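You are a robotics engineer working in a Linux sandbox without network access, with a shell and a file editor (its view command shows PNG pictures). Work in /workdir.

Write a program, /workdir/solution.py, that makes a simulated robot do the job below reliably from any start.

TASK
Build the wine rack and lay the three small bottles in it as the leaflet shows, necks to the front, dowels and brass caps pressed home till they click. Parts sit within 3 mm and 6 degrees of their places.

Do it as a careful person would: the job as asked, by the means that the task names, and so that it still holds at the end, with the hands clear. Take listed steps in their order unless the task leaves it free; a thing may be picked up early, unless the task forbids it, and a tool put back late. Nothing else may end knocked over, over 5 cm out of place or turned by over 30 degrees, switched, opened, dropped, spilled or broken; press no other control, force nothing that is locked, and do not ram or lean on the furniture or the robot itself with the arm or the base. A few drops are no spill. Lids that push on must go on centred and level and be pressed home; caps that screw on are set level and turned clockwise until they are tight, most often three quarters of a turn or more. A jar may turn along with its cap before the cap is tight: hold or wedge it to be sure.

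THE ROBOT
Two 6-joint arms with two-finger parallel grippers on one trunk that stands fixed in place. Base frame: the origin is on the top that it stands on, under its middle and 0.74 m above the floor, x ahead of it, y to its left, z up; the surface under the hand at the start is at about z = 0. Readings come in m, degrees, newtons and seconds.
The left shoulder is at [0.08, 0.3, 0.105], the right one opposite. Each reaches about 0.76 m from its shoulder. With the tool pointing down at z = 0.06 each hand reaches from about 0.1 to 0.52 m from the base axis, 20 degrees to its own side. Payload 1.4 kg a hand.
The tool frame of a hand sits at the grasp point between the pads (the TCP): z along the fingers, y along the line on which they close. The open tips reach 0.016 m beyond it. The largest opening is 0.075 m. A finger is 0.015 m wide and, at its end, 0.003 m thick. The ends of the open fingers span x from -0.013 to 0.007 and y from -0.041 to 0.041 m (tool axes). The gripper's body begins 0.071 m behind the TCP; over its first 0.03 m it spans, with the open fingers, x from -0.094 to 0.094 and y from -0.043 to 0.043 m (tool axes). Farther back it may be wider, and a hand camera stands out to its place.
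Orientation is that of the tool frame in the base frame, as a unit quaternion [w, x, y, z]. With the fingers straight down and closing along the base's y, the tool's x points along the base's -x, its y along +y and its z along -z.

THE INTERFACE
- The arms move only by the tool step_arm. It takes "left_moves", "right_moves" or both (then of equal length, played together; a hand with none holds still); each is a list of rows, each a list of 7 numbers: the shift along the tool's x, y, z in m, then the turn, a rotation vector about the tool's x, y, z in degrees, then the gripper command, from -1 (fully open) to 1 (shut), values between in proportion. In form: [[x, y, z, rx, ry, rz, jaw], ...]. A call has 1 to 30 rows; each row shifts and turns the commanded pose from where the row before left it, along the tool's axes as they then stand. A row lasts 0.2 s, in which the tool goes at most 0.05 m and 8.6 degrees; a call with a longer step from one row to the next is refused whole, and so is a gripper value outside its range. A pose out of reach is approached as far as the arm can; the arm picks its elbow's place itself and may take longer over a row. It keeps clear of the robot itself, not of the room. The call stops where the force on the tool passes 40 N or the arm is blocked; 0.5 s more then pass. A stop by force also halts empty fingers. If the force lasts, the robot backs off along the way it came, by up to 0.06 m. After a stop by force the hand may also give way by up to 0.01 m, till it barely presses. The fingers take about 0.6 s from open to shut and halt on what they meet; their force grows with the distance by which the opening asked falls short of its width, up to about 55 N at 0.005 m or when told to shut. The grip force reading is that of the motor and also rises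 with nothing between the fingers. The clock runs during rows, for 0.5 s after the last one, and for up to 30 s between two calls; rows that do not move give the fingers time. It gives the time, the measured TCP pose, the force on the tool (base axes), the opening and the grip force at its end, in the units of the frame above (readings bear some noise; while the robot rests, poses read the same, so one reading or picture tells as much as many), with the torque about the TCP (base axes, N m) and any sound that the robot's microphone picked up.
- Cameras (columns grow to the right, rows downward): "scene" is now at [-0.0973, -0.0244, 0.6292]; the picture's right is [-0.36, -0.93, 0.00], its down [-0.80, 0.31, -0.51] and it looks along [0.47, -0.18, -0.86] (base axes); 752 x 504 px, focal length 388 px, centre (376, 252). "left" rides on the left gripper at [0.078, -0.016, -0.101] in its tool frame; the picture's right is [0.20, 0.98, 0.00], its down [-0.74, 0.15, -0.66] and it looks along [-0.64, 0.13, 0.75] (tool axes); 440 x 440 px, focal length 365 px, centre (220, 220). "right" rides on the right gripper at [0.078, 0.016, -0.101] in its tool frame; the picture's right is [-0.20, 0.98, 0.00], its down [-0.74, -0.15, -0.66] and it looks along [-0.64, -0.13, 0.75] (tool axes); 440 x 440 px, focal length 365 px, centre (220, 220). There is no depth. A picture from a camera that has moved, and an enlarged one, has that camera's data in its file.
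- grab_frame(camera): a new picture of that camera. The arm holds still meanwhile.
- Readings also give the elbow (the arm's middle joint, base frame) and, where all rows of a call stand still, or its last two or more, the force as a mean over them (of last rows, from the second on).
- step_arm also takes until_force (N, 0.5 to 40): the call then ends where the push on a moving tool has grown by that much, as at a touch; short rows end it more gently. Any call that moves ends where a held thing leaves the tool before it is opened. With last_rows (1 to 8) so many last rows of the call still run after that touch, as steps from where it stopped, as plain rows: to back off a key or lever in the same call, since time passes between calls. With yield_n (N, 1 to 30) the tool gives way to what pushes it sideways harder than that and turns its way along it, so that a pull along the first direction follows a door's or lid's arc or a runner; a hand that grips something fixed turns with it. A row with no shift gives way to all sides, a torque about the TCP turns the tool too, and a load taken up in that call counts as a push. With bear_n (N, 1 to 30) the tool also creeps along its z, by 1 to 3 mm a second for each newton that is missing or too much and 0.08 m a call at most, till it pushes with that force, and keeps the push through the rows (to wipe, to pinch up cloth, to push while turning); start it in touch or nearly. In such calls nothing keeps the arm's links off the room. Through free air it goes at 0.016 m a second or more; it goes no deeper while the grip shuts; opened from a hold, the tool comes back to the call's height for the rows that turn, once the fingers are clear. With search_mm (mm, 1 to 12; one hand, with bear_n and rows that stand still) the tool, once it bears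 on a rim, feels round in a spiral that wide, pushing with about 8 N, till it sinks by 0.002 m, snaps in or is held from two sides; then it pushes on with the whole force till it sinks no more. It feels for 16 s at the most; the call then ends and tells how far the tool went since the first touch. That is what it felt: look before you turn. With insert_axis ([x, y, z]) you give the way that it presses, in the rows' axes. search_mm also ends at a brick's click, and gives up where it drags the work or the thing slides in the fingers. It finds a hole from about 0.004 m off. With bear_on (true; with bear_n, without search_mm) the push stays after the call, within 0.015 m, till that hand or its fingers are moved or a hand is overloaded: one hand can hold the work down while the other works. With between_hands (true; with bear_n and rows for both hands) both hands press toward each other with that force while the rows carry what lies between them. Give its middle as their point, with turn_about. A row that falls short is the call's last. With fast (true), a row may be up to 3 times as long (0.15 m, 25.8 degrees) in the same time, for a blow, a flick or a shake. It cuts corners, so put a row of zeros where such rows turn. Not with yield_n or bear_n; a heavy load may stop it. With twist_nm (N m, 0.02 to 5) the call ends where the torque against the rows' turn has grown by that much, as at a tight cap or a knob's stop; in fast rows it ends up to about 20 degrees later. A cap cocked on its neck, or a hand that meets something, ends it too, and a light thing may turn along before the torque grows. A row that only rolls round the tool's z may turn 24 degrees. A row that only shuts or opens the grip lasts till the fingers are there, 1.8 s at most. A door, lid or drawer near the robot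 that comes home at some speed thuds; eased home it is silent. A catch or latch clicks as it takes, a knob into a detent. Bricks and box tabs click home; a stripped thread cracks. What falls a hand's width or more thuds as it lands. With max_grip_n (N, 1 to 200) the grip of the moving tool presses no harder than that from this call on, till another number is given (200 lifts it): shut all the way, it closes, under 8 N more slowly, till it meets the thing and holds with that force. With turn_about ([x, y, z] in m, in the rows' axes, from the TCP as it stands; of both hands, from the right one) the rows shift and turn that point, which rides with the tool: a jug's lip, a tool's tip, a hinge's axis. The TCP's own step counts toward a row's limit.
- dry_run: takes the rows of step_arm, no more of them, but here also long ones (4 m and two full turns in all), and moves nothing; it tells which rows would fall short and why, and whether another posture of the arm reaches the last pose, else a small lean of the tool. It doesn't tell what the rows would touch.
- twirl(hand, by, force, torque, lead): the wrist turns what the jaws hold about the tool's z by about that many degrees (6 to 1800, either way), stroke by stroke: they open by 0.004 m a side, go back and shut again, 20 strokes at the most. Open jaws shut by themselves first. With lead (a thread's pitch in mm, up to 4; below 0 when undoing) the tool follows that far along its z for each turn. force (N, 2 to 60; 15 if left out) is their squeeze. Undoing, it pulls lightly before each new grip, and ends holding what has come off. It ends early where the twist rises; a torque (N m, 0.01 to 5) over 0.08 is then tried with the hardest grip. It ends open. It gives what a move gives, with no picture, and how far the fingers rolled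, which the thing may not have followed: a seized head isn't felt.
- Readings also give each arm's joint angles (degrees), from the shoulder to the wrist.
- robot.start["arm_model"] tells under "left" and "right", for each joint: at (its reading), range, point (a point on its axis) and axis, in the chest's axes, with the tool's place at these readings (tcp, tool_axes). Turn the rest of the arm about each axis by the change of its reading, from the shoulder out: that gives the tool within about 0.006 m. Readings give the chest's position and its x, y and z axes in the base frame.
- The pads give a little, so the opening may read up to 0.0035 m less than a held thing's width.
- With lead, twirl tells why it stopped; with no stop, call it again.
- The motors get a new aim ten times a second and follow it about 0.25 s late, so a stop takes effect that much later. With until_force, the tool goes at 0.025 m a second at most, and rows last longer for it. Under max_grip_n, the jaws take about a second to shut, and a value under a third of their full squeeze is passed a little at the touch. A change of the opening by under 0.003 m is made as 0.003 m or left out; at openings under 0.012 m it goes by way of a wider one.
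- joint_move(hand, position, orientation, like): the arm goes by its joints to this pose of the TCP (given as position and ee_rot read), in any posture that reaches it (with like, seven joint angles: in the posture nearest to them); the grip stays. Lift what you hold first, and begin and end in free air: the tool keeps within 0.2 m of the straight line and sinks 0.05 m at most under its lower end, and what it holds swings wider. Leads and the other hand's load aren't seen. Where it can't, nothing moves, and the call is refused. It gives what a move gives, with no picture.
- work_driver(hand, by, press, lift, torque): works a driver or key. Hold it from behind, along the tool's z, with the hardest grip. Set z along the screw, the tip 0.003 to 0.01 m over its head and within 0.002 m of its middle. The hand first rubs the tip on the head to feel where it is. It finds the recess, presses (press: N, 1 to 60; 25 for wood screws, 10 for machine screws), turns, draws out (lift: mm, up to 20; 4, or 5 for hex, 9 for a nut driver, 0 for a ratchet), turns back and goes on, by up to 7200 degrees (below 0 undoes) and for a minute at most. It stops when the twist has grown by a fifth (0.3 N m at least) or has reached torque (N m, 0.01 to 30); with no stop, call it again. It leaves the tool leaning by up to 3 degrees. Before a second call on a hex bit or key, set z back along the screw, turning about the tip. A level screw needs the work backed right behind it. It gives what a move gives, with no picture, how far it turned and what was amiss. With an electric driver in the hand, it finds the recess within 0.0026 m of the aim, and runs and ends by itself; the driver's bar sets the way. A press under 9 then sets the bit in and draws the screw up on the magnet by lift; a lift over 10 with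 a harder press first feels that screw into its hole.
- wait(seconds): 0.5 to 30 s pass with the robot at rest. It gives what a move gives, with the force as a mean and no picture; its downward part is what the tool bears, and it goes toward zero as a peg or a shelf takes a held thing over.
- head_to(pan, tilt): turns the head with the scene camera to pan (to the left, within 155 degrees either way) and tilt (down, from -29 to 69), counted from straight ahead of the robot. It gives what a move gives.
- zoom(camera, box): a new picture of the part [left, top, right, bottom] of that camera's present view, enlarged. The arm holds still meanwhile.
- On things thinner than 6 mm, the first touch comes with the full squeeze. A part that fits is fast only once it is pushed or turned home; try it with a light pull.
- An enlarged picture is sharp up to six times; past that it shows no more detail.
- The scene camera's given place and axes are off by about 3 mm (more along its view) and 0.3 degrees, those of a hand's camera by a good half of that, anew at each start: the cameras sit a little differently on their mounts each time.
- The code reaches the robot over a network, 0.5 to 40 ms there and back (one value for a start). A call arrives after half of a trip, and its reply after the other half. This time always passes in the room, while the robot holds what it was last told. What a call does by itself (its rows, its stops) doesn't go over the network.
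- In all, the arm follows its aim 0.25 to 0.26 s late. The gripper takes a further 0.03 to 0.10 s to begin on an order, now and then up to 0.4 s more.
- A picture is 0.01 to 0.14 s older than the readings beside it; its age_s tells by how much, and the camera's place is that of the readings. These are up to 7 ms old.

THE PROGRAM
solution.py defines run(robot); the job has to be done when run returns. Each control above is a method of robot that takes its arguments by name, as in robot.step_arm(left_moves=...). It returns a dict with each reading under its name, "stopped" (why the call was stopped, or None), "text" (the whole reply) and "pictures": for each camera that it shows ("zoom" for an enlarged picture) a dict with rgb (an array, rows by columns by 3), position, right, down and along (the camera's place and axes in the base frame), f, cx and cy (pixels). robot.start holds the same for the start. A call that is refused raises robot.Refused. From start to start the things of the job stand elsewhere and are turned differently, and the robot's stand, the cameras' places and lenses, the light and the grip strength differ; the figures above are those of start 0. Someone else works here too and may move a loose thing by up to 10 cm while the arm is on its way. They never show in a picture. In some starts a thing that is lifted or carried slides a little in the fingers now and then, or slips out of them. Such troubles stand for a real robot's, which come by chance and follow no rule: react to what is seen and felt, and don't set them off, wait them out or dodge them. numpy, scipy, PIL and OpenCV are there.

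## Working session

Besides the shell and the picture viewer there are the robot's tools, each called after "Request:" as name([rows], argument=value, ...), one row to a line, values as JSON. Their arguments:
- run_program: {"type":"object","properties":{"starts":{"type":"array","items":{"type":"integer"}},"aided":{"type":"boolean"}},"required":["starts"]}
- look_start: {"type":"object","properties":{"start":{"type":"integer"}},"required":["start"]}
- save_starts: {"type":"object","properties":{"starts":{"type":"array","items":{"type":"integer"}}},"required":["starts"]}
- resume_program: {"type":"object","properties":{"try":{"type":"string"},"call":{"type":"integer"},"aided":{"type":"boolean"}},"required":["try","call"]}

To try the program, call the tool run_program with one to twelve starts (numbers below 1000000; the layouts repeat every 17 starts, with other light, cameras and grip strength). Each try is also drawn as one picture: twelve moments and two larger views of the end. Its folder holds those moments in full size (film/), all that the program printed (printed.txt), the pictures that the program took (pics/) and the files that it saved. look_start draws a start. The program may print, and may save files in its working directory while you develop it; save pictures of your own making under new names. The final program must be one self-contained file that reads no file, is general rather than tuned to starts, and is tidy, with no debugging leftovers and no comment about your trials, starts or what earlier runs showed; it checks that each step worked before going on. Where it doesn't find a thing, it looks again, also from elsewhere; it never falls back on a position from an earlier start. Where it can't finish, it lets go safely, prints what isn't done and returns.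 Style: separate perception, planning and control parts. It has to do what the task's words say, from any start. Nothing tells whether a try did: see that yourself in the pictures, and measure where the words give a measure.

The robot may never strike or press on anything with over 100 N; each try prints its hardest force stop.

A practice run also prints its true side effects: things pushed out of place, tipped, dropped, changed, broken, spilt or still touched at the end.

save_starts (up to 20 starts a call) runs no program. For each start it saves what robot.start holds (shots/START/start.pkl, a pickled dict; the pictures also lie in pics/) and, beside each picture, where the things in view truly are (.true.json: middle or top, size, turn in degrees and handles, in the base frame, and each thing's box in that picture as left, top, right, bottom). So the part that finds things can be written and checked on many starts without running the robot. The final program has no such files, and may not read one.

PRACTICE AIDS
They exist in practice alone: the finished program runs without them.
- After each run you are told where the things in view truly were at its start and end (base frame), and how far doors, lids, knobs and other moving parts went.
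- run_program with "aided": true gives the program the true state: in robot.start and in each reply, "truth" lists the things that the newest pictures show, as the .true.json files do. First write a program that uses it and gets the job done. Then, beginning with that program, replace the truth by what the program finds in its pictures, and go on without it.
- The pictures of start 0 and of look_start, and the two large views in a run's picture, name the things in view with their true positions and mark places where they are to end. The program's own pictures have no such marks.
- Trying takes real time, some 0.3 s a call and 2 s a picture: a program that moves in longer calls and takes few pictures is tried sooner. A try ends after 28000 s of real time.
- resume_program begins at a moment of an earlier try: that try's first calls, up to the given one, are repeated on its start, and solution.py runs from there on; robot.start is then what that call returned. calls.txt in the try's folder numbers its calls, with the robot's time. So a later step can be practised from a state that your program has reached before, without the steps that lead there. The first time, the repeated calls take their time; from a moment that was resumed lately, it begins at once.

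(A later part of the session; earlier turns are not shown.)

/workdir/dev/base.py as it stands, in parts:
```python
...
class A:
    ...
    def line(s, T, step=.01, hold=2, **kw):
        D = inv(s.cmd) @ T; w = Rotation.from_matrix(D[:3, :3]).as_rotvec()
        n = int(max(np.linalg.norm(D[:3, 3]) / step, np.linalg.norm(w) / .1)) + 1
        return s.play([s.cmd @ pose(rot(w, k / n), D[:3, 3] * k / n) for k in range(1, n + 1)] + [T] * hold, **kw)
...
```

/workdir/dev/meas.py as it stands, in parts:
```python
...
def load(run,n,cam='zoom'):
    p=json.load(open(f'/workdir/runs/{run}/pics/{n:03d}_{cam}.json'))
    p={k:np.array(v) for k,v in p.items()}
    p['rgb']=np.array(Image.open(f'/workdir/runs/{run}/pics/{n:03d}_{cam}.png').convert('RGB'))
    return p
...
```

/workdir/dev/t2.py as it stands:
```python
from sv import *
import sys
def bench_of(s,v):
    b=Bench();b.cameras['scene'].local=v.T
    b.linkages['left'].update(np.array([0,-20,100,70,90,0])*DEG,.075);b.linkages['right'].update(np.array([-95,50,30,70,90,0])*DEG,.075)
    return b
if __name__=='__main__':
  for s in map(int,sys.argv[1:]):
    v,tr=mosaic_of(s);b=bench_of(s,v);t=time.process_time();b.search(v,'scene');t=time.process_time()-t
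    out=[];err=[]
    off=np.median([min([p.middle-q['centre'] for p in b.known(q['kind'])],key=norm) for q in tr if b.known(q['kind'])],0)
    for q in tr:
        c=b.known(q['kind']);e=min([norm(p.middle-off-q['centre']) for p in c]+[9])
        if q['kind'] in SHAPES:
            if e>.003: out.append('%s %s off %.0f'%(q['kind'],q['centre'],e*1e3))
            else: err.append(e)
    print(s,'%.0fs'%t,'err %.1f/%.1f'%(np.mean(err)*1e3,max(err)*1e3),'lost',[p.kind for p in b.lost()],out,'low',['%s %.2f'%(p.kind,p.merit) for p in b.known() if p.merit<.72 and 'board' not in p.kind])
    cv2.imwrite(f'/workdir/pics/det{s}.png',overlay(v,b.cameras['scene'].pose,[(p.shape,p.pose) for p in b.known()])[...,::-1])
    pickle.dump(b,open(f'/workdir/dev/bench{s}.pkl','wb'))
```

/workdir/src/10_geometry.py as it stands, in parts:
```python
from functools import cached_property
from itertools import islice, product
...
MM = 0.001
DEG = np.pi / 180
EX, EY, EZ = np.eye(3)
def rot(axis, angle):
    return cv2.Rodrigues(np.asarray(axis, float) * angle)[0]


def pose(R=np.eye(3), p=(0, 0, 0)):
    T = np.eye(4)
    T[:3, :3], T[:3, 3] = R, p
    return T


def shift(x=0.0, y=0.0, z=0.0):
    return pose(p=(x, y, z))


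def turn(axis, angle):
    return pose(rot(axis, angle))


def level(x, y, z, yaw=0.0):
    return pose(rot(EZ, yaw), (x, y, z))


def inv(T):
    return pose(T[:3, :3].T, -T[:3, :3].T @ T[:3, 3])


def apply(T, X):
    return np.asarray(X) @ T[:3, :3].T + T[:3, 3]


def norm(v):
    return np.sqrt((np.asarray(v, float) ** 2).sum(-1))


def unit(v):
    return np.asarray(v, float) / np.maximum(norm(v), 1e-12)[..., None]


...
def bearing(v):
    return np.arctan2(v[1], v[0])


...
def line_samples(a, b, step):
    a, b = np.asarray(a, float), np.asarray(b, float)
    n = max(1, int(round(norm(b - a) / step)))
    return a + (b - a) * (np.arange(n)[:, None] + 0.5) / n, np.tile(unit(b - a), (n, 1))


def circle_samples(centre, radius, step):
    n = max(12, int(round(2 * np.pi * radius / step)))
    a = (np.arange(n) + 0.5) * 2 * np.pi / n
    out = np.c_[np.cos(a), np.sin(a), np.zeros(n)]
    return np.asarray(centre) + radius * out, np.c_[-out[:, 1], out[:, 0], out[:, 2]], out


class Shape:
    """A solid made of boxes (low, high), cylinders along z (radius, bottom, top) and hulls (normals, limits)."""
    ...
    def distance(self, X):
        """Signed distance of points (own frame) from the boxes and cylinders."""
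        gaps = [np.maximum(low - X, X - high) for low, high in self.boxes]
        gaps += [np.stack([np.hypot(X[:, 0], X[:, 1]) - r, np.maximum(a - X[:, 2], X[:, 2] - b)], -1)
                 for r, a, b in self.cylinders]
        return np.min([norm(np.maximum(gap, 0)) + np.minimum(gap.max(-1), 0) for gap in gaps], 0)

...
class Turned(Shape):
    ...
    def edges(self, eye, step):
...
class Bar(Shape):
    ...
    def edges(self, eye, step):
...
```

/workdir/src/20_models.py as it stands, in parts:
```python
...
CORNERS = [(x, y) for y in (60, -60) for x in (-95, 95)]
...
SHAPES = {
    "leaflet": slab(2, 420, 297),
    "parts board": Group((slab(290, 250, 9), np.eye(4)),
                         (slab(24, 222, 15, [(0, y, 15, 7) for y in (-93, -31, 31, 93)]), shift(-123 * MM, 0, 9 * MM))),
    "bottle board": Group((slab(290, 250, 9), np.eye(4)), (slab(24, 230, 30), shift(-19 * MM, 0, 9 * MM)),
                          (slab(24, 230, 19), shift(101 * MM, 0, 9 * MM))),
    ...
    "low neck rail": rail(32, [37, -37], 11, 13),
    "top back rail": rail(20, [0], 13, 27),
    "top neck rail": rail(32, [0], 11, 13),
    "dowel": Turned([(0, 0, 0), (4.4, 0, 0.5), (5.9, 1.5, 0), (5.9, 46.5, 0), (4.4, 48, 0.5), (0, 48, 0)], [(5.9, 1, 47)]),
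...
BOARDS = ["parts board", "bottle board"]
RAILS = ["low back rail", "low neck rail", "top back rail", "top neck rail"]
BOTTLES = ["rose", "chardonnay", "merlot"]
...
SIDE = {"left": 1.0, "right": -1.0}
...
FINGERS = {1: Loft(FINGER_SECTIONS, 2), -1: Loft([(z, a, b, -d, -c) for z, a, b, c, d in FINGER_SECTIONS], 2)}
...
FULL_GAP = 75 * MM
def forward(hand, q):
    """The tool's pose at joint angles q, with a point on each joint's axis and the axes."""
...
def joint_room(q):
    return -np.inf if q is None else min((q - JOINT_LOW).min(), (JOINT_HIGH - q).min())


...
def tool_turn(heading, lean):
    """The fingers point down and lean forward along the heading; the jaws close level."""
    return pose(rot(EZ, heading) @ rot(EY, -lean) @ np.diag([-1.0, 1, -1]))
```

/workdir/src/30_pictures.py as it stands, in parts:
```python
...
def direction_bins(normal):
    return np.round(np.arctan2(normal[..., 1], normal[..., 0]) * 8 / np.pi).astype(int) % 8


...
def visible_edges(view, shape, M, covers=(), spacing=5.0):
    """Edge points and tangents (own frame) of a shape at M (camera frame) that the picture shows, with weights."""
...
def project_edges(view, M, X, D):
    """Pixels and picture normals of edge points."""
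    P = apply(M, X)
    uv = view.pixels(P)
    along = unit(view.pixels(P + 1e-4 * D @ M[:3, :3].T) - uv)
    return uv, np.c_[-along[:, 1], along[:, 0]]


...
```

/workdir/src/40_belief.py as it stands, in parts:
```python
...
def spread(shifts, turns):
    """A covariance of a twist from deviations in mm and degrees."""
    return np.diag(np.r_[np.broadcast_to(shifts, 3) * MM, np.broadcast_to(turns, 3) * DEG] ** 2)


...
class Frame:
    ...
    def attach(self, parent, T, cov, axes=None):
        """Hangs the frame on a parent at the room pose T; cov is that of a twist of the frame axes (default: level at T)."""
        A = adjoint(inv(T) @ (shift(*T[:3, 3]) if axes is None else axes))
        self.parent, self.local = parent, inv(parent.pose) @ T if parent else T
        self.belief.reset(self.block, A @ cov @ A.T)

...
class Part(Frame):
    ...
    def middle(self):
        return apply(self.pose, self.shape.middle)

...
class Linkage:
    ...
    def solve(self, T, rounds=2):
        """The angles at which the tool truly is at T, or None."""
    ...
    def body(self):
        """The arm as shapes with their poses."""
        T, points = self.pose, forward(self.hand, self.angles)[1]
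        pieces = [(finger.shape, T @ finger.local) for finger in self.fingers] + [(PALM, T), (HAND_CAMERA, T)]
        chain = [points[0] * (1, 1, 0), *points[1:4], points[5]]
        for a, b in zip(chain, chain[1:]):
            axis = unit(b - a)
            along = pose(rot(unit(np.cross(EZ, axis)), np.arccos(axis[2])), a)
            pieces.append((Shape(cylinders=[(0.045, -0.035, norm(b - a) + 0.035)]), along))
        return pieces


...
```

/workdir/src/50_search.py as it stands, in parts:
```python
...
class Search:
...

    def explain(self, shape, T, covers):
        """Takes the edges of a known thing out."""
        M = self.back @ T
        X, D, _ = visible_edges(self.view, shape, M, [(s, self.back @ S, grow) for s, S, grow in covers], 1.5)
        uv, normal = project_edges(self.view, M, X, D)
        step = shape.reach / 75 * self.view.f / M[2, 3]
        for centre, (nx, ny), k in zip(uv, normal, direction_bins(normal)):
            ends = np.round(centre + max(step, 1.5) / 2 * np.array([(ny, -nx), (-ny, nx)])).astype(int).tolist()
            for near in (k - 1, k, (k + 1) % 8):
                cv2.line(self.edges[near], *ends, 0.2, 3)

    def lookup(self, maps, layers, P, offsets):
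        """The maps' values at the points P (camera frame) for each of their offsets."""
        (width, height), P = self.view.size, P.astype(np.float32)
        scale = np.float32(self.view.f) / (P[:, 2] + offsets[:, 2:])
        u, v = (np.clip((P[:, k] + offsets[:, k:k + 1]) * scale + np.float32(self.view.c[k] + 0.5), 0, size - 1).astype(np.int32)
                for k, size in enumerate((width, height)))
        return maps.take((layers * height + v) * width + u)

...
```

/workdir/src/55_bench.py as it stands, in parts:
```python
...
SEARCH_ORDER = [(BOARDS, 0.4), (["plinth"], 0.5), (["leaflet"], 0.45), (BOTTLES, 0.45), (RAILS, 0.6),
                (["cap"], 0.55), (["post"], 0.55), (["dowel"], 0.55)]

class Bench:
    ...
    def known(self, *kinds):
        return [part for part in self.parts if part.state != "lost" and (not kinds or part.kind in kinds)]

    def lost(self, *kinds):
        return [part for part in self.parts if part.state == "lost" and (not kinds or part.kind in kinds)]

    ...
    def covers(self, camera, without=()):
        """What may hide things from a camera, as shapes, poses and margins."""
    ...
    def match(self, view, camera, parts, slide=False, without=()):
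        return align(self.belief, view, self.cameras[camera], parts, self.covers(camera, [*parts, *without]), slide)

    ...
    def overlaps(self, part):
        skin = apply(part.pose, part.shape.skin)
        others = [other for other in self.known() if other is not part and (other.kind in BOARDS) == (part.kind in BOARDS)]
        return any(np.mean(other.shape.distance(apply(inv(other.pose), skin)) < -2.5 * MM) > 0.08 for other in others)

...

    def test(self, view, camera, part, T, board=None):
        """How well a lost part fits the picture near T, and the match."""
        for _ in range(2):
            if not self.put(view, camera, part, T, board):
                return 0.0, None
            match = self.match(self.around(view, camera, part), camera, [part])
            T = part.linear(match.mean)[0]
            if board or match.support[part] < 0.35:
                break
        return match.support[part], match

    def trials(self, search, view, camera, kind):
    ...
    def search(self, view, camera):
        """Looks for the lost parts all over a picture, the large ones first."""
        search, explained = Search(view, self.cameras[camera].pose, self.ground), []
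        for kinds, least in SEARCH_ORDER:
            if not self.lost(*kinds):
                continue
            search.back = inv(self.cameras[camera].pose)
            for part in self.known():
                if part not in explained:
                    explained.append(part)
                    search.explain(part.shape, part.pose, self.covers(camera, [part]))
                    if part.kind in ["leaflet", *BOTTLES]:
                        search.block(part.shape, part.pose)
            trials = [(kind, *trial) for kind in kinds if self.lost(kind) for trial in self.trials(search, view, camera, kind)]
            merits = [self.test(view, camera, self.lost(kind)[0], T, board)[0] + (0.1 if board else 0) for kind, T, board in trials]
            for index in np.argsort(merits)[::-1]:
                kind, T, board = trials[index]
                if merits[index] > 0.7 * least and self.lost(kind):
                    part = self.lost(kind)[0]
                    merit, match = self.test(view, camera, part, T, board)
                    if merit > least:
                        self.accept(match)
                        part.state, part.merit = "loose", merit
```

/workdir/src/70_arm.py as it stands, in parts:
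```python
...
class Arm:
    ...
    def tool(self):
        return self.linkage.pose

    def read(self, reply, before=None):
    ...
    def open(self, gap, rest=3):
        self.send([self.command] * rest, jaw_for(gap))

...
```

View /workdir/pics/r.png

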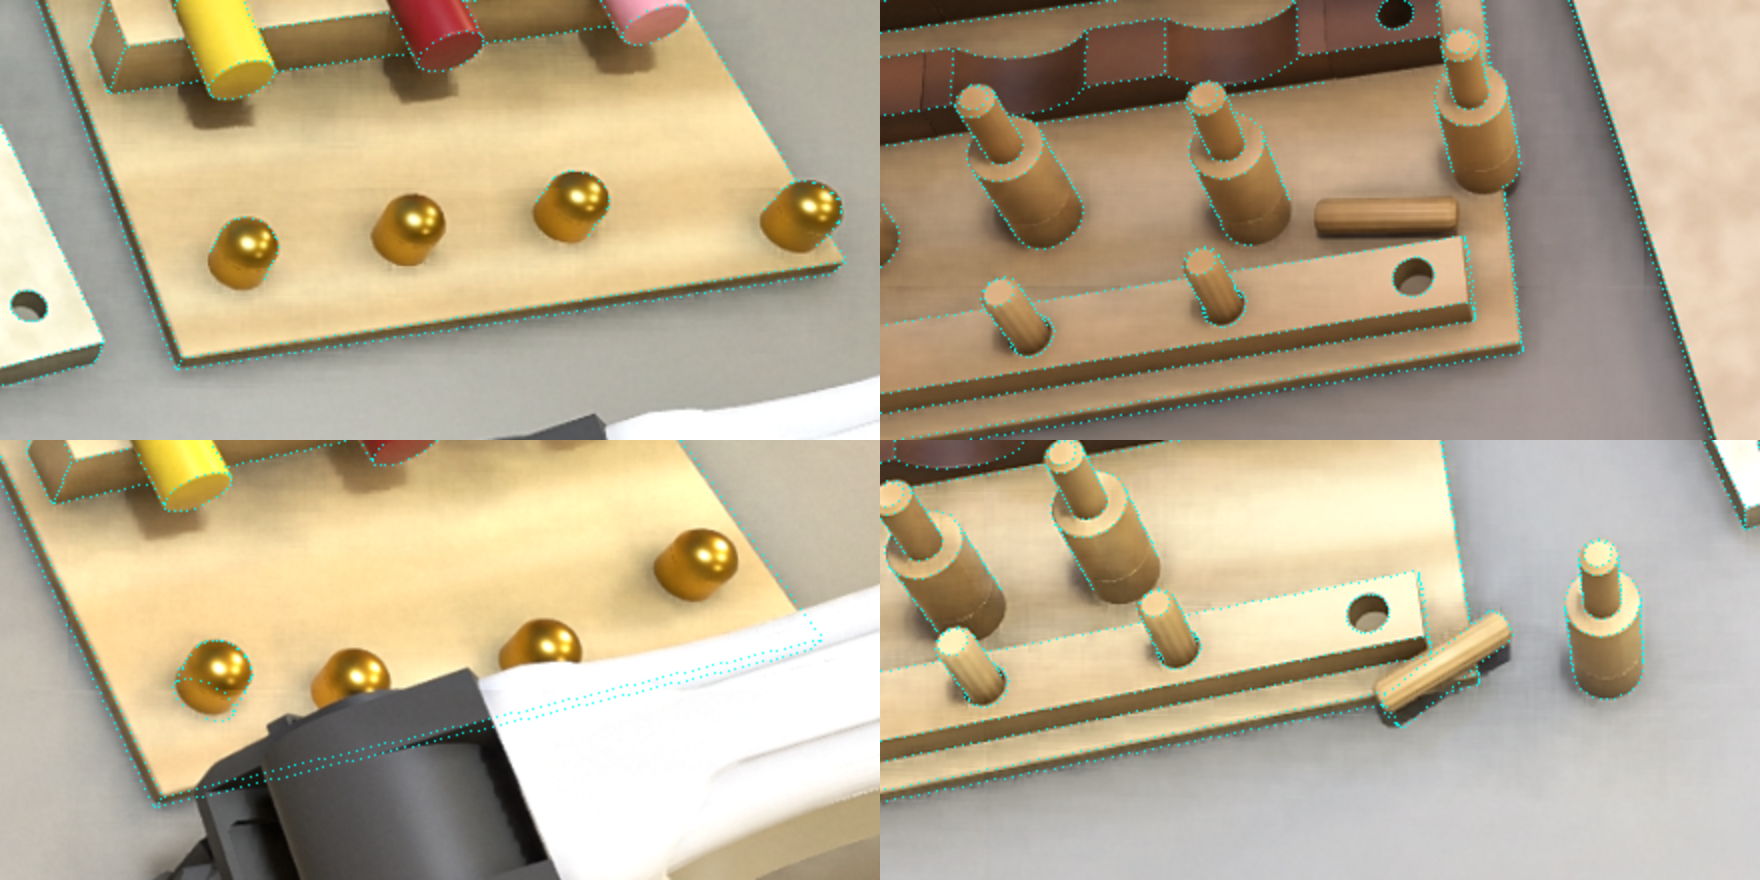

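```bash
cd /workdir && python - <<'E'
s=open('src/50_search.py').read()
a=s.index('    def explain(');b=s.index('    def lookup(')
s=s[:a]+'''    def trace(self, shape, T, covers):
        """The pixels and normals of a thing's visible edges."""
        M = self.back @ T
        X, D, _ = visible_edges(self.view, shape, M, [(s, self.back @ S, grow) for s, S, grow in covers], 1.5)
        return project_edges(self.view, M, X, D)

    def explain(self, shape, T, covers):
        """Takes the edges of a known thing out."""
        uv, normal = self.trace(shape, T, covers)
        step = max(shape.reach / 75 * self.view.f / (self.back @ T)[2, 3], 1.5)
        for centre, (nx, ny), k in zip(uv, normal, direction_bins(normal)):
            ends = np.round(centre + step / 2 * np.array([(ny, -nx), (-ny, nx)])).astype(int).tolist()
            for near in (k - 1, k, (k + 1) % 8):
                cv2.line(self.edges[near], *ends, 0.25, 4)

    def explained(self, shape, T, covers):
        """The share of a thing's edges that known things account for."""
        uv, normal = self.trace(shape, T, covers)
        u, v = np.round(uv).astype(int).T
        return np.sum(self.edges[direction_bins(normal), v, u] == 0.25) / max(len(uv), 1)

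'''+s[b:]
open('src/50_search.py','w').write(s)
b=open('src/55_bench.py').read()
b=b.replace('''        skin = apply(part.pose, part.shape.skin)
        others''','''        skin = apply(part.pose, 0.7 * part.shape.skin + 0.3 * part.shape.middle)
        others''').replace("< -2.5 * MM) > 0.08","< -1.5 * MM) > 0.08")
b=b.replace("def test(self, view,","def test(self, search, view,").replace("self.test(view,","self.test(search, view,")
b=b.replace('''        return match.support[part], match
''','''        borrowed = 0 if board else search.explained(part.shape, T, self.covers(camera, [part]))
        return match.support[part] * (1 - borrowed ** 2), match
''')
b=b.replace('''(["dowel"], 0.55)''','''(["dowel"], 0.48)''')
b=b.replace('''            merits = [self.test(search, view, camera, self.lost(kind)[0], T, board)[0] + (0.1 if board else 0) for kind, T, board in trials]
''','''            merits = [self.test(search, view, camera, self.lost(kind)[0], T, board)[0] + (0.1 if board else 0)
                      for kind, T, board in trials]
            self.dbg = [(k, np.round(T[:3, 3] * 1e3).tolist(), round(float(m), 2)) for (k, T, _), m in zip(trials, merits)]
''')
open('src/55_bench.py','w').write(b)
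b=open('src/40_belief.py').read()
b=b.replace("(0.045, -0.035, norm(b - a) + 0.035)","(0.036, -0.035, norm(b - a) + 0.035)")
open('src/40_belief.py','w').write(b)
t=open('dev/t2.py').read()
t=t.replace("    cv2.imwrite(f'/workdir/pics/det","    print('    ',sorted([d[2] for d in b.dbg])[::-1])\n    cv2.imwrite(f'/workdir/pics/det").replace("e>.003","e>.006").replace("merit<.72","merit<.65")
open('dev/t2.py','w').write(t)
E
cd dev; (python t2.py 17 18 19 20 21 22 23 24 25 > /tmp/a.txt 2>&1 &  python t2.py 26 27 28 29 30 31 32 33 > /tmp/b.txt 2>&1; wait); cat /tmp/a.txt /tmp/b.txt
```

```text
17 15s err 0.8/1.9 lost [] [] low []
     [0.86, 0.85, 0.84, 0.82, 0.72, 0.71, 0.71, 0.69, 0.46, 0.44, 0.4, 0.31, 0.31]
18 16s err 1.2/2.9 lost [] [] low ['dowel 0.58']
     [0.94, 0.87, 0.79, 0.77, 0.73, 0.66, 0.58, 0.5, 0.48, 0.48, 0.39, 0.39, 0.26]
19 16s err 0.7/1.6 lost [] [] low []
     [0.93, 0.87, 0.87, 0.83, 0.73, 0.73, 0.72, 0.46, 0.45, 0.34, 0.29, 0.26, 0.24]
20 17s err 1.1/2.9 lost [] [] low []
     [0.88, 0.87, 0.84, 0.82, 0.75, 0.73, 0.7, 0.68, 0.51, 0.45, 0.41, 0.39, 0.0]
21 17s err 1.8/4.5 lost [] [] low []
     [0.87, 0.84, 0.82, 0.82, 0.73, 0.71, 0.7, 0.69, 0.68, 0.61, 0.52, 0.34, 0.27]
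22 15s err 1.4/3.8 lost [] [] low []
     [0.84, 0.84, 0.83, 0.82, 0.7, 0.7, 0.69, 0.46, 0.34, 0.31, 0.2, 0.19, 0.0]
23 16s err 0.7/1.2 lost [] [] low []
     [0.89, 0.89, 0.86, 0.84, 0.76, 0.74, 0.72, 0.71, 0.48, 0.29, 0.0, 0.0, 0.0]
24 16s err 1.5/3.3 lost [] [] low []
     [0.94, 0.86, 0.84, 0.84, 0.74, 0.73, 0.69, 0.5, 0.48, 0.43, 0.31, 0.24, 0.14]
25 15s err 0.7/1.8 lost [] [] low []
     [0.9, 0.86, 0.85, 0.76, 0.73, 0.73, 0.68, 0.58, 0.52, 0.47, 0.44, 0.41, 0.39]
26 15s err 2.0/5.6 lost [] [] low []
     [0.95, 0.89, 0.86, 0.83, 0.73, 0.72, 0.7, 0.67, 0.48, 0.42, 0.38, 0.33, 0.32]
27 16s err 1.3/3.0 lost [] ['dowel [0.192, 0.021, 0.015] off 7'] low ['dowel 0.60']
     [0.88, 0.82, 0.81, 0.73, 0.69, 0.68, 0.6, 0.46, 0.3, 0.28, 0.27, 0.25, 0.0]
28 17s err 0.7/1.3 lost [] [] low []
     [0.9, 0.88, 0.87, 0.81, 0.74, 0.72, 0.72, 0.68, 0.53, 0.51, 0.48, 0.39, 0.39]
29 16s err 1.1/4.4 lost [] [] low []
     [0.94, 0.93, 0.88, 0.84, 0.77, 0.72, 0.71, 0.46, 0.37, 0.32, 0.3, 0.3, 0.22]
30 16s err 0.7/1.5 lost [] [] low []
     [0.93, 0.85, 0.82, 0.8, 0.74, 0.7, 0.67, 0.65, 0.5, 0.43, 0.33, 0.28, 0.0]
31 15s err 1.6/3.5 lost [] [] low []
     [0.85, 0.84, 0.83, 0.8, 0.7, 0.7, 0.68, 0.49, 0.46, 0.44, 0.31, 0.23, 0.0]
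32 16s err 0.6/1.3 lost [] [] low []
     [0.93, 0.9, 0.87, 0.82, 0.75, 0.73, 0.72, 0.51, 0.48, 0.46, 0.4, 0.32, 0.26]
33 16s err 1.0/2.3 lost [] [] low ['dowel 0.55']
     [0.89, 0.84, 0.83, 0.73, 0.71, 0.69, 0.55, 0.52, 0.49, 0.46, 0.35, 0.34, 0.24]
```

```bash
cd /workdir
cat > src/60_plan.py <<'E'
# ======================================================================================
# Planning: free room, grasps, routes by way of resting places, and ways through the air
# ======================================================================================

def sheet(low, high, step=12):
    """Points all over the faces of a box given in mm."""
    X = np.array(list(product(*(np.linspace(a, b, int((b - a) / step) + 2) for a, b in zip(low, high)))))
    return X[((X == low) | (X == high)).any(1)] * MM


FINGER_SKIN = np.concatenate([FINGERS[1].skin, FINGERS[-1].skin])
FINGER_SIDES = np.repeat([EY, -EY], len(FINGER_SKIN) // 2, 0)
FINGER_TIPS = FINGER_SKIN[:, 2] > -30 * MM
BALL = unit(sheet((-1, -1, -1), (1, 1, 1), 1.5))
HAND_SKIN = {hand: np.concatenate([sheet((-97, -42, -85), (7, 42, -54)), sheet((-72, -28, -150), (-16, 28, -85), 20),
                                   np.array([83, -16 * s, -108]) * MM + 15 * MM * BALL,
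                                   line_samples((0, -0.016 * s, -0.105), (0.07, -0.016 * s, -0.105), 10 * MM)[0],
                                   np.array([-44, 0, -166]) * MM + 42 * MM * BALL]) for hand, s in SIDE.items()}


class Relief:
    """The heights of all things over a millimetre grid, widened by several margins."""
    CORNER, SIZE, MARGINS = np.array([-0.35, -0.95]), (1200, 1600), (1, 3, 6, 12)

    def __init__(self, bench, without=()):
        pieces = []
        for part in bench.known():
            if part not in without and part.state != "held":
                pieces += self.pieces(part.shape, part.pose)
        for s in SIDE.values():
            pieces += self.pieces(Shape(cylinders=[(0.04, 0, 0.14)]), shift(0.06, 0.3 * s))
        pieces += self.pieces(Shape(cylinders=[(0.05, 0, 0.9)]), np.eye(4))
        heights = np.pad(np.zeros(np.array(self.SIZE) - 200, np.int16), 100, constant_values=900)
        for X in sorted(pieces, key=lambda X: X[:, 2].max()):
            outline = cv2.convexHull(self.cells(X)[:, ::-1].astype(np.int32))
            cv2.fillConvexPoly(heights, outline, int(round(X[:, 2].max() / MM)))
        self.maps = [cv2.dilate(heights, cv2.getStructuringElement(cv2.MORPH_ELLIPSE, (2 * r + 1,) * 2)) for r in self.MARGINS]
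        self.lowest = cv2.erode(heights, np.ones((13, 13), np.uint8))

    @staticmethod
    def pieces(shape, T):
        for low, high in shape.boxes:
            cuts = np.linspace(low[2], high[2], int((high[2] - low[2]) / (20 * MM) * (T[2, 2] < 0.99)) + 2)
            for a, b in zip(cuts, cuts[1:]):
                yield apply(T, list(product((low[0], high[0]), (low[1], high[1]), (a, b))))
        for radius, *ends in shape.cylinders:
            yield apply(T, np.concatenate([circle_samples((0, 0, z), radius, 4 * MM)[0] for z in ends]))

    def cells(self, X):
        return np.clip((X[..., :2] - self.CORNER) / MM + 0.5, 0, np.array(self.SIZE) - 1).astype(int)

    def over(self, X, margin):
        """How far the lowest of these points is above things that are widened by the margin (mm)."""
        return (X[:, 2] - self.maps[self.MARGINS.index(margin)][tuple(self.cells(X).T)] * MM).min()

    def flat(self, X):
        """The height of the level top that carries all these points with room to spare, or None."""
        cells = tuple(self.cells(X).T)
        return self.lowest[cells].min() * MM if self.maps[-1][cells].max() <= self.lowest[cells].min() + 1 else None


class Grasp:
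    """A tool pose in a part's frame, the width it holds, and how poor it is for carrying and for fitting."""

    def __init__(self, tool, width, cost, risk=0.0):
        self.tool, self.width, self.cost, self.risk = tool, width * MM, cost, risk


def finger_reach(lean, way):
    """How far the fingers' ends reach from the TCP in a direction of the frame that they lean in."""
    return (apply(tool_turn(0, lean * DEG), FINGER_SKIN[FINGER_TIPS]) @ way).max()


def side_grasp(height, radius, lean, cost, risk):
    """Takes a round part from its side, with the fingers ending short of what it lies on."""
    way = np.sign(lean) * EX
    depth = min(radius - 0.8, 9) * MM - finger_reach(lean, way)
    return Grasp(shift(*(depth * way + height * MM * EZ)) @ tool_turn(0, lean * DEG), 2 * radius, cost, risk)


@cache
def grasps(kind):
    if kind in RAILS:
        places = {"top back rail": [(-34, 0), (34, 0)], "top neck rail": [(-24, 0), (24, 0)]}.get(kind, [(0, 0)])
        return [Grasp(shift(x * MM, 0, 2.5 * MM + finger_reach(lean, -EZ)) @ tool_turn(0, lean * DEG), 24, cost + ((lean - 15) / 25) ** 2)
                for x, cost in places + [(-72, 1.5), (72, 2)] for lean in (-15, 0, 10, 20, 30, 40)]
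    if kind in BOTTLES:
        return [side_grasp(72, 26, side * 90 + lean, ((lean - 12) / 25) ** 2, 0) for side in (1, -1) for lean in (-15, 0, 12, 24, 36, 48)]
    radius, holds = {"dowel": (5.9, [(38, 5.9), (24, 5.9), (10, 5.9)]), "post": (12, [(40, 12), (68, 6), (25, 12)]), "cap": (10.3, [(8, 10.3)])}[kind]
    found = []
    for lean in (-30, -15, 0, 15, 25, 35, 45):
        height = {"dowel": 37 * MM, "post": 45 * MM, "cap": 2.5 * MM + finger_reach(lean, -EZ)}[kind]
        found.append(Grasp(shift(z=height) @ tool_turn(0, lean * DEG), 2 * radius, 0.3 * (lean / 30) ** 2, ((lean - 15) / 20) ** 2))
    for rank, (height, radius) in enumerate(holds):
        found += [side_grasp(height, radius, lean, 0.5 + 0.3 * rank, 12) for lean in (-105, -90, -70, -52, -46, -40, 58, 64, 75, 90, 110)]
    return found


def variants(kind, T):
    """The poses that look the same as T."""
    if not isinstance(SHAPES[kind], Turned):
        return [T, T @ turn(EZ, np.pi)]
    poses = []
    for S in [T] + [T @ shift(z=SHAPES[kind].length) @ turn(EX, np.pi)] * (kind == "dowel"):
        if abs(S[2, 2]) < 0.85:
            poses += [S @ turn(EZ, bearing(S[2]) + a + b) for a in (0, np.pi) for b in np.array([0, -12, 12]) * DEG]
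        elif S[2, 2] > 0:
            poses += [S @ turn(EZ, a - bearing(S[:, 0])) for a in np.arange(0, 360, 15) * DEG]
    return poses


class Hold:
    """One way to have a part at a pose in a hand: the tool's pose there, and the room left beside each finger."""

    def __init__(self, hand, grasp, pose, slack, cost):
        self.hand, self.grasp, self.pose, self.slack, self.cost = hand, grasp, pose, slack, cost
        self.tool, self.opening = pose @ grasp.tool, min(grasp.width + 2 * slack, FULL_GAP)


class Planner:
    """Plans for one part on the bench as it is known now."""
    HOVER = 45 * MM

    def __init__(self, bench, part=None):
        self.bench, self.part, self.relief = bench, part, Relief(bench, [part])

    def angles(self, hand, T, room=3 * DEG):
        angles = self.bench.linkages[hand].solve(T, 0)
        return angles if joint_room(angles) > room else None

    def own_room(self, hand, angles, T):
        """How far the hand keeps from its own upper arm and from the other arm."""
        X, (_, shoulder, elbow) = apply(T, HAND_SKIN[hand][::3]), forward(hand, angles)[1][:3]
        share = np.clip((X - shoulder) @ (elbow - shoulder) / norm(elbow - shoulder) ** 2, 0, 1)
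        room = norm(X - shoulder - share[:, None] * (elbow - shoulder)).min() - 0.038
        return min([room] + [shape.distance(apply(S, X)).min() for shape, S in self.others[hand] if norm(apply(S, T[:3, 3])) < 0.45])

    @cached_property
    def others(self):
        return {hand: [(shape, inv(T)) for shape, T in self.bench.linkages[other].body()[2:]] for hand, other in zip(SIDE, reversed(SIDE))}

    def hold(self, hand, grasp, poses):
        """The best hold with this grasp among the poses, or None."""
        ranked, best = [], None
        for P in poses:
            T = P @ grasp.tool
            low = self.angles(hand, T) if T[2, 2] < -0.35 and abs(T[2, 1]) < 0.3 else None
            high = None if low is None else self.angles(hand, shift(z=self.HOVER) @ T, 1.5 * DEG)
            if high is not None:
                cramp = max(14 * DEG - min(joint_room(low), joint_room(high) + 3 * DEG), 0) / (9 * DEG)
                stretch = max(50 * DEG - high[2], 0) / (20 * DEG)
                ranked.append((cramp ** 2 + stretch ** 2 + 0.2 * low[5] ** 2 + 0.6 * (low[4] - np.pi / 2) ** 2 + 20 * T[2, 1] ** 2, P, low))
        for cost, P, angles in sorted(ranked, key=lambda entry: entry[0]):
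            if best and best.cost <= cost:
                break
            T = P @ grasp.tool
            body = apply(T, HAND_SKIN[hand])
            if self.relief.over(body, 6) < 3 * MM:
                continue
            cost += (self.relief.over(body, 12) < 8 * MM) + 0.0
            for slack, margin, extra in ((9, 6, 0), (7, 3, 0.4), (4.5, 3, 1), (4, 1, 2.5), (2.5, 1, 5)):
                fingers = apply(T, FINGER_SKIN + FINGER_SIDES * (grasp.width / 2 + slack * MM))
                if self.relief.over(fingers[FINGER_TIPS], margin) > -1.5 * MM and self.relief.over(fingers[~FINGER_TIPS], 3) > 2 * MM:
                    if (not best or cost + extra < best.cost) and self.own_room(hand, angles, T) > 8 * MM:
                        best = Hold(hand, grasp, P, slack * MM, cost + extra)
                    break
        return best

    def holds(self, T, keys=None):
        """The best hold of the part at T for each hand and grasp that has one."""
        poses = variants(self.part.kind, T)
        found = {key: self.hold(*key, poses) for key in (product(SIDE, grasps(self.part.kind)) if keys is None else keys)}
        return {key: hold for key, hold in found.items() if hold}

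    def resting_places(self, near, upright, count, keep_out=()):
        """Poses in which the part can rest on a free level top, spread out round a point."""
        shape, found = self.part.shape, []
        if not isinstance(shape, Turned):
            turns = [turn(EZ, yaw) for yaw in np.arange(0, 180, 30) * DEG]
        else:
            lying = shift(-shape.length / 2, 0, shape.radius) @ turn(EY, np.pi / 2)
            turns = [np.eye(4)] if upright else [turn(EZ, yaw) @ lying for yaw in np.arange(0, 180 if self.part.kind == "dowel" else 360, 45) * DEG]
        spots = np.array(list(product(np.arange(0.12, 0.47, 0.015), np.arange(-0.52, 0.34, 0.015))))
        spots = spots[np.argsort(norm(spots - near[:2]))]
        for centre, radius in keep_out:
            spots = spots[norm(spots - centre[:2]) > radius + shape.reach * (not upright)]
        while len(spots) and count:
            heights = [self.relief.flat(apply(shift(*spots[0]) @ S, shape.skin[::3])) for S in turns]
            poses = [shift(*spots[0], z) @ S for S, z in zip(turns, heights) if z is not None and z < 17 * MM]
            spots = spots[norm(spots - spots[0]) > (0.055 if poses else 0)]
            found, count = found + poses, count - bool(poses)
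        return found

    def route(self, goals, fitting, avoid=()):
        """The first move of the best way to one of the goal poses: the holds at its start and end, and whether it is the last."""
        def moves(starts, ends, risky):
            return [(starts[key].cost + hold.cost + key[1].cost + risky * key[1].risk, starts[key], hold)
                    for key, hold in ends.items() if key in starts]

        def least(entries):
            return min(entries, key=lambda entry: entry[0], default=(np.inf, None, None, False))

        first = self.holds(self.part.pose)
        for key in set(avoid) & set(first):
            first[key].cost += 3 * avoid.count(key)
        lasts = [self.holds(T) for T in goals]
        best = least([(*move, True) for ends in lasts for move in moves(first, ends, fitting)])
        between, step = (self.part.middle + goals[0][:3, 3]) / 2, 4.5
        stages = []
        for upright in (True, False) if isinstance(self.part.shape, Turned) else (False,):
            if best[0] < (step + 1.5) * (1 if upright or not stages else 2) or upright and self.part.kind in BOTTLES:
                continue
            fresh = [self.holds(T) for T in self.resting_places(between, upright, 12 if upright else 6)]
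            for holds in fresh:
                rest = least([move for ends in lasts for move in moves(holds, ends, fitting)])[0]
                rest = min([rest] + [least(moves(holds, onward, False))[0] + step + left for onward, left in stages])
                best = least([best] + [(cost + step + rest, start, end, False) for cost, start, end in moves(first, holds, False)])
                stages += [(holds, rest)] * upright
        return best

    def free(self, hand, path, gap, load, margin, height):
        """Whether the hand and its load keep that high above all things along a path of angles."""
        skin = np.concatenate([FINGER_SKIN[::2] + FINGER_SIDES[::2] * gap / 2, HAND_SKIN[hand], load])
        for a, b in zip(path, path[1:]):
            for angles in np.linspace(a, b, int(np.abs(b - a).max() / (2.5 * DEG)) + 2)[1:]:
                T = self.bench.linkages[hand].at(angles)
                if self.relief.over(apply(T, skin), margin) < height or self.own_room(hand, angles, T) < 4 * MM:
                    return False
        return True

    def climb(self, hand, angles, gap, load):
        """Angles of poses ever higher above this one; the tool leans outward where it has to."""
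        T, steps, lean = self.bench.linkages[hand].at(angles), [angles], 0
        across = np.cross(T[:3, 3] - (0.06, 0.3 * SIDE[hand], T[2, 3]), EZ)
        while len(steps) < 9 and lean < 50 * DEG:
            above = self.angles(hand, pose(rot(unit(across), lean) @ T[:3, :3], T[:3, 3] + 0.025 * len(steps) * EZ))
            if above is None or above[2] < 25 * DEG:
                lean += 6 * DEG
            elif lean and not self.free(hand, [steps[-1], above], gap, load, 3, 2 * MM):
                break
            else:
                steps.append(above)
        return steps

    def way(self, hand, start, goal, gap, load=np.zeros((0, 3))):
        """Legs of angles from start to goal: up, across and down; None if there is no free way."""
        ups, downs = (self.climb(hand, angles, gap, load) for angles in (start, goal))
        for margin, height in ((12, 14 * MM), (6, 6 * MM)):
            for i, j in sorted(product(range(len(ups)), range(len(downs))), key=lambda pair: sum(pair) + 0.1 * np.ptp(pair)):
                for via in ([], [0.5 * (ups[i] + downs[j]) + np.array([0, -10, -8, 8, 0, 0]) * DEG]):
                    across = [ups[i], *via, downs[j]]
                    if min(map(joint_room, across[1:-1]), default=1) > 0 and self.free(hand, [ups[i], *across], gap, load, margin, height):
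                        return [leg for leg in (ups[1:i + 1], across[1:], downs[:j][::-1]) if leg]
        return None
E
sed -i 's/from functools import cached_property/from functools import cache, cached_property/' src/10_geometry.py
cat > dev/t5.py <<'E'
from t2 import *
def desc(h):
    T=h.tool;return '%s a%d %s sl%.0f c%.1f'%(h.hand[0],np.degrees(np.arctan2(h.grasp.tool[0,2],-h.grasp.tool[2,2])),np.round(T[:3,3]*1e3).astype(int),h.slack*1e3,h.cost)
def sim(b,part,goal,fit=True,goals=None):
    for k in range(4):
        t=time.process_time();P=Planner(b,part);c,a,e,last=P.route(goals(P) if goals else [goal],fit)
        if a is None: print('   NONE',part.kind,np.round(part.middle*1e3));break
        w=P.way(a.hand,P.angles(a.hand,shift(z=.045)@a.tool,0),P.angles(a.hand,shift(z=.045)@e.tool,0),a.grasp.width,apply(inv(a.grasp.tool),part.shape.skin))
        if V or c>6 or w is None: print('   %s %.1f: %s -> %s %s %.1fs'%(part.kind,c,desc(a),desc(e),'NOWAY' if w is None else [len(l) for l in w],time.process_time()-t))
        part.attach(None,e.pose,spread(1,1))
        if last: return
    if goal is not None: part.attach(None,goal,spread(1,1))
V=0
if __name__=='__main__':
  V=sys.argv[1]=='v'
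  for s in map(int,sys.argv[1+V:]):
    b=pickle.load(open(f'bench{s}.pkl','rb'));pl=b.known('plinth')[0];print(s,np.round(pl.middle*1e3),round(bearing(pl.pose[:3,0])/DEG))
    l,r=b.known(*BOARDS);mid=(l.pose[:3,3]+r.pose[:3,3])/2;F=level(mid[0]-.04,mid[1],0,-np.pi/2)
    for p in b.known('post','dowel'):
        if norm(p.middle[:2]-pl.middle[:2])<.15 or norm(p.middle[:2]-F[:2,3])<.15: sim(b,p,None,False,lambda P:P.resting_places(p.middle,True,8,[(pl.middle,.17),(F[:3,3],.17)]))
    at=lambda x,y,z:pl.pose@shift(x*MM,y*MM,z*MM)
    for p,c in zip(sorted(b.known('dowel'),key=lambda p:(not p.upright,p.middle[1])),sorted(CORNERS,key=lambda c:-at(*c,0)[1,3])[::-1]): sim(b,p,at(*c,2))
    pl_parts=b.known('dowel');[p.attach(pl,p.pose,spread(1,1)) for p in pl_parts]
    s_=1 if at(0,60,0)[1,3]>at(0,-60,0)[1,3] else -1
    k=b.known('low back rail')[0];T=k.pose;sim(b,k,at(0,60*s_,16));k.attach(pl,at(0,60,16),spread(1,1))
    pl.attach(None,F,spread(1,1))
    sim(b,b.known('low neck rail')[0],at(0,-60,16))
    for kind,x in(('rose',-37),('chardonnay',37)): sim(b,b.known(kind)[0],at(x,95,49)@turn(EX,np.pi/2))
    for p,c in zip(sorted(b.known('post'),key=lambda p:p.middle[1]),[(95,60),(95,-60),(-95,60),(-95,-60)]): sim(b,p,at(*c,36))
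    sim(b,b.known('top back rail')[0],at(0,60,86));sim(b,b.known('top neck rail')[0],at(0,-60,86))
    for p,c in zip(b.known('cap'),CORNERS): sim(b,p,at(*c,106))
    sim(b,b.known('merlot')[0],at(0,95,119)@turn(EX,np.pi/2))
E
cd dev; python t5.py v 24
```

```text
24 [ 312. -157.    8.] 89
   post 1.1: r a-40 [262 -34  30] sl9 c0.2 -> r a-40 [ 114 -130   40] sl9 c0.4 NOWAY 2.3s
   dowel 0.1: r a14 [215  35  48] sl9 c0.0 -> r a14 [ 370 -253   39] sl9 c0.0 [1] 0.3s
   dowel 0.7: r a14 [214 159  48] sl7 c0.6 -> r a14 [ 250 -251   39] sl9 c0.0 [1] 0.3s
   dowel 0.1: l a14 [214 221  48] sl9 c0.0 -> l a14 [373 -63  39] sl9 c0.0 [2] 0.3s
   dowel 5.4: l a64 [161  87  17] sl9 c0.3 -> l a64 [249 -45  54] sl9 c0.0 [2] 1.5s
   dowel 0.1: l a14 [255 -55  53] sl9 c0.0 -> l a14 [253 -61  39] sl9 c0.0 [1] 0.3s
   low back rail 1.2: r a29 [316 129  28] sl7 c0.5 -> r a29 [ 252 -156   35] sl9 c0.3 [1, 1] 0.1s
   low neck rail 0.4: l a20 [364 129  28] sl9 c0.3 -> l a20 [ 240 -147   35] sl9 c0.0 [2, 1] 0.1s
   rose 0.1: r a-78 [ 405 -502   51] sl9 c0.1 -> r a-78 [ 323 -110   57] sl9 c0.1 [1, 2] 0.1s
   chardonnay 0.4: r a-78 [ 404 -341   51] sl9 c0.0 -> r a-78 [ 323 -184   57] sl7 c0.4 [1] 0.1s
   post 0.1: r a14 [ 120 -130   45] sl9 c0.0 -> r a14 [ 360 -242   81] sl9 c0.0 [2, 1] 0.3s
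   post 0.5: r a25 [266 160  54] sl9 c0.0 -> r a25 [ 240 -242   81] sl9 c0.0 [1] 0.3s
   post 0.1: r a14 [177 166  45] sl9 c0.1 -> r a14 [360 -52  81] sl9 c0.0 [1] 0.3s
   post 0.1: l a14 [265 222  54] sl9 c0.0 -> l a14 [240 -52  81] sl9 c0.0 [1] 0.3s
   top back rail 1.0: r a29 [412  95  28] sl9 c0.2 -> r a29 [ 360 -181  105] sl9 c0.5 [1, 1] 0.1s
   top neck rail 0.6: l a20 [469 217  28] sl9 c0.5 -> l a20 [ 240 -123  105] sl9 c0.1 [2, 1] 0.1s
   cap 0.1: r a14 [ 229 -329   28] sl9 c0.0 -> r a14 [360 -52 125] sl9 c0.0 [1] 0.2s
   cap 0.1: r a14 [ 230 -454   28] sl9 c0.0 -> r a14 [ 360 -242  125] sl9 c0.0 [1] 0.2s
   cap 0.1: r a14 [ 229 -391   28] sl9 c0.0 -> r a14 [240 -52 125] sl9 c0.0 [1] 0.2s
   cap 0.5: r a14 [ 214 -520   28] sl9 c0.0 -> r a14 [ 240 -242  125] sl7 c0.4 [1] 0.2s
   merlot 0.1: r a-78 [ 404 -422   51] sl9 c0.0 -> r a-78 [ 323 -147  127] sl9 c0.1 [2] 0.1s
```

```bash
cd /workdir/dev; (python t5.py 17 18 19 20 21 22 23 25 > /tmp/a.txt 2>&1 &  python t5.py 26 27 28 29 30 31 32 33 > /tmp/b.txt 2>&1; wait); cat /tmp/a.txt /tmp/b.txt
```

```text
17 [ 201. -130.    8.] 163
18 [ 355. -159.    8.] 10
   dowel 12.2: l a-52 [199  -3  26] sl7 c0.4 -> l a-52 [ 404 -100   33] sl9 c0.3 [1] 2.4s
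   cap 18.7: r a-90 [ 222 -519   26] sl9 c0.0 -> r a-90 [ 212 -383   26] sl9 c0.2 [1] 1.2s
   cap 13.5: r a58 [ 212 -383   27] sl9 c0.4 -> r a58 [233 -63 114] sl7 c0.6 [2] 1.3s
   NONE cap [ 221. -456.   19.]
19 [ 311. -160.    8.] 158
   post 1.5: r a-46 [270 -68  42] sl9 c0.2 -> r a-46 [ 110 -115   68] sl9 c0.5 NOWAY 2.2s
   dowel 7.8: r a-52 [181 -29  17] sl9 c1.9 -> r a-52 [ 275 -125   54] sl9 c0.8 NOWAY 1.7s
20 [ 310. -188.    8.] 3
21 [ 298. -207.    8.] 94
22 [ 248. -103.    8.] 91
   NONE dowel [134. 232.   6.]
   cap 20.1: r a-105 [ 167 -470   27] sl9 c0.0 -> r a-105 [ 182 -338   27] sl9 c0.1 [1] 1.2s
   cap 15.0: r a58 [ 182 -338   27] sl9 c0.3 -> r a58 [ 183 -206  114] sl7 c2.2 NOWAY 1.2s
23 [ 197. -112.    8.] 10
25 [ 226. -124.    8.] 6
   dowel 10.9: r a-46 [231  28  25] sl2 c5.1 -> r a-46 [ 258 -140   54] sl9 c0.7 [2] 1.6s
26 [ 261. -212.    8.] 13
   NONE cap [ 214. -570.   19.]
   NONE cap [ 214. -508.   19.]
27 [ 250. -141.    8.] 97
   NONE dowel [185.  20.  10.]
28 [ 292. -159.    8.] 12
29 [ 281. -151.    8.] 153
   dowel 11.3: l a-105 [ 94 161  17] sl9 c0.0 -> l a-105 [120 124  17] sl7 c0.4 [3, 2] 2.3s
   cap 19.5: r a-105 [ 137 -445   27] sl9 c0.0 -> r a-105 [ 167 -383   27] sl9 c0.2 [1] 1.1s
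   cap 14.4: r a58 [ 167 -383   27] sl9 c0.2 -> r a58 [ 296 -251  114] sl7 c1.6 [1] 1.1s
30 [ 293. -144.    8.] 164
   dowel 14.0: l a90 [229 252  25] sl4 c3.1 -> l a90 [165 -39  16] sl9 c0.0 [1, 2] 2.2s
   NONE cap [ 201. -330.   19.]
31 [ 219. -141.    8.] 8
   NONE dowel [185. 143.   6.]
   NONE cap [ 232. -513.   19.]
32 [ 364. -155.    8.] 102
   NONE cap [ 225. -503.   19.]
33 [ 218. -125.    8.] 171
   dowel 9.3: l a-52 [237   8  26] sl7 c1.8 -> l a-52 [194 -55  33] sl9 c0.6 [1, 1] 2.9s
```

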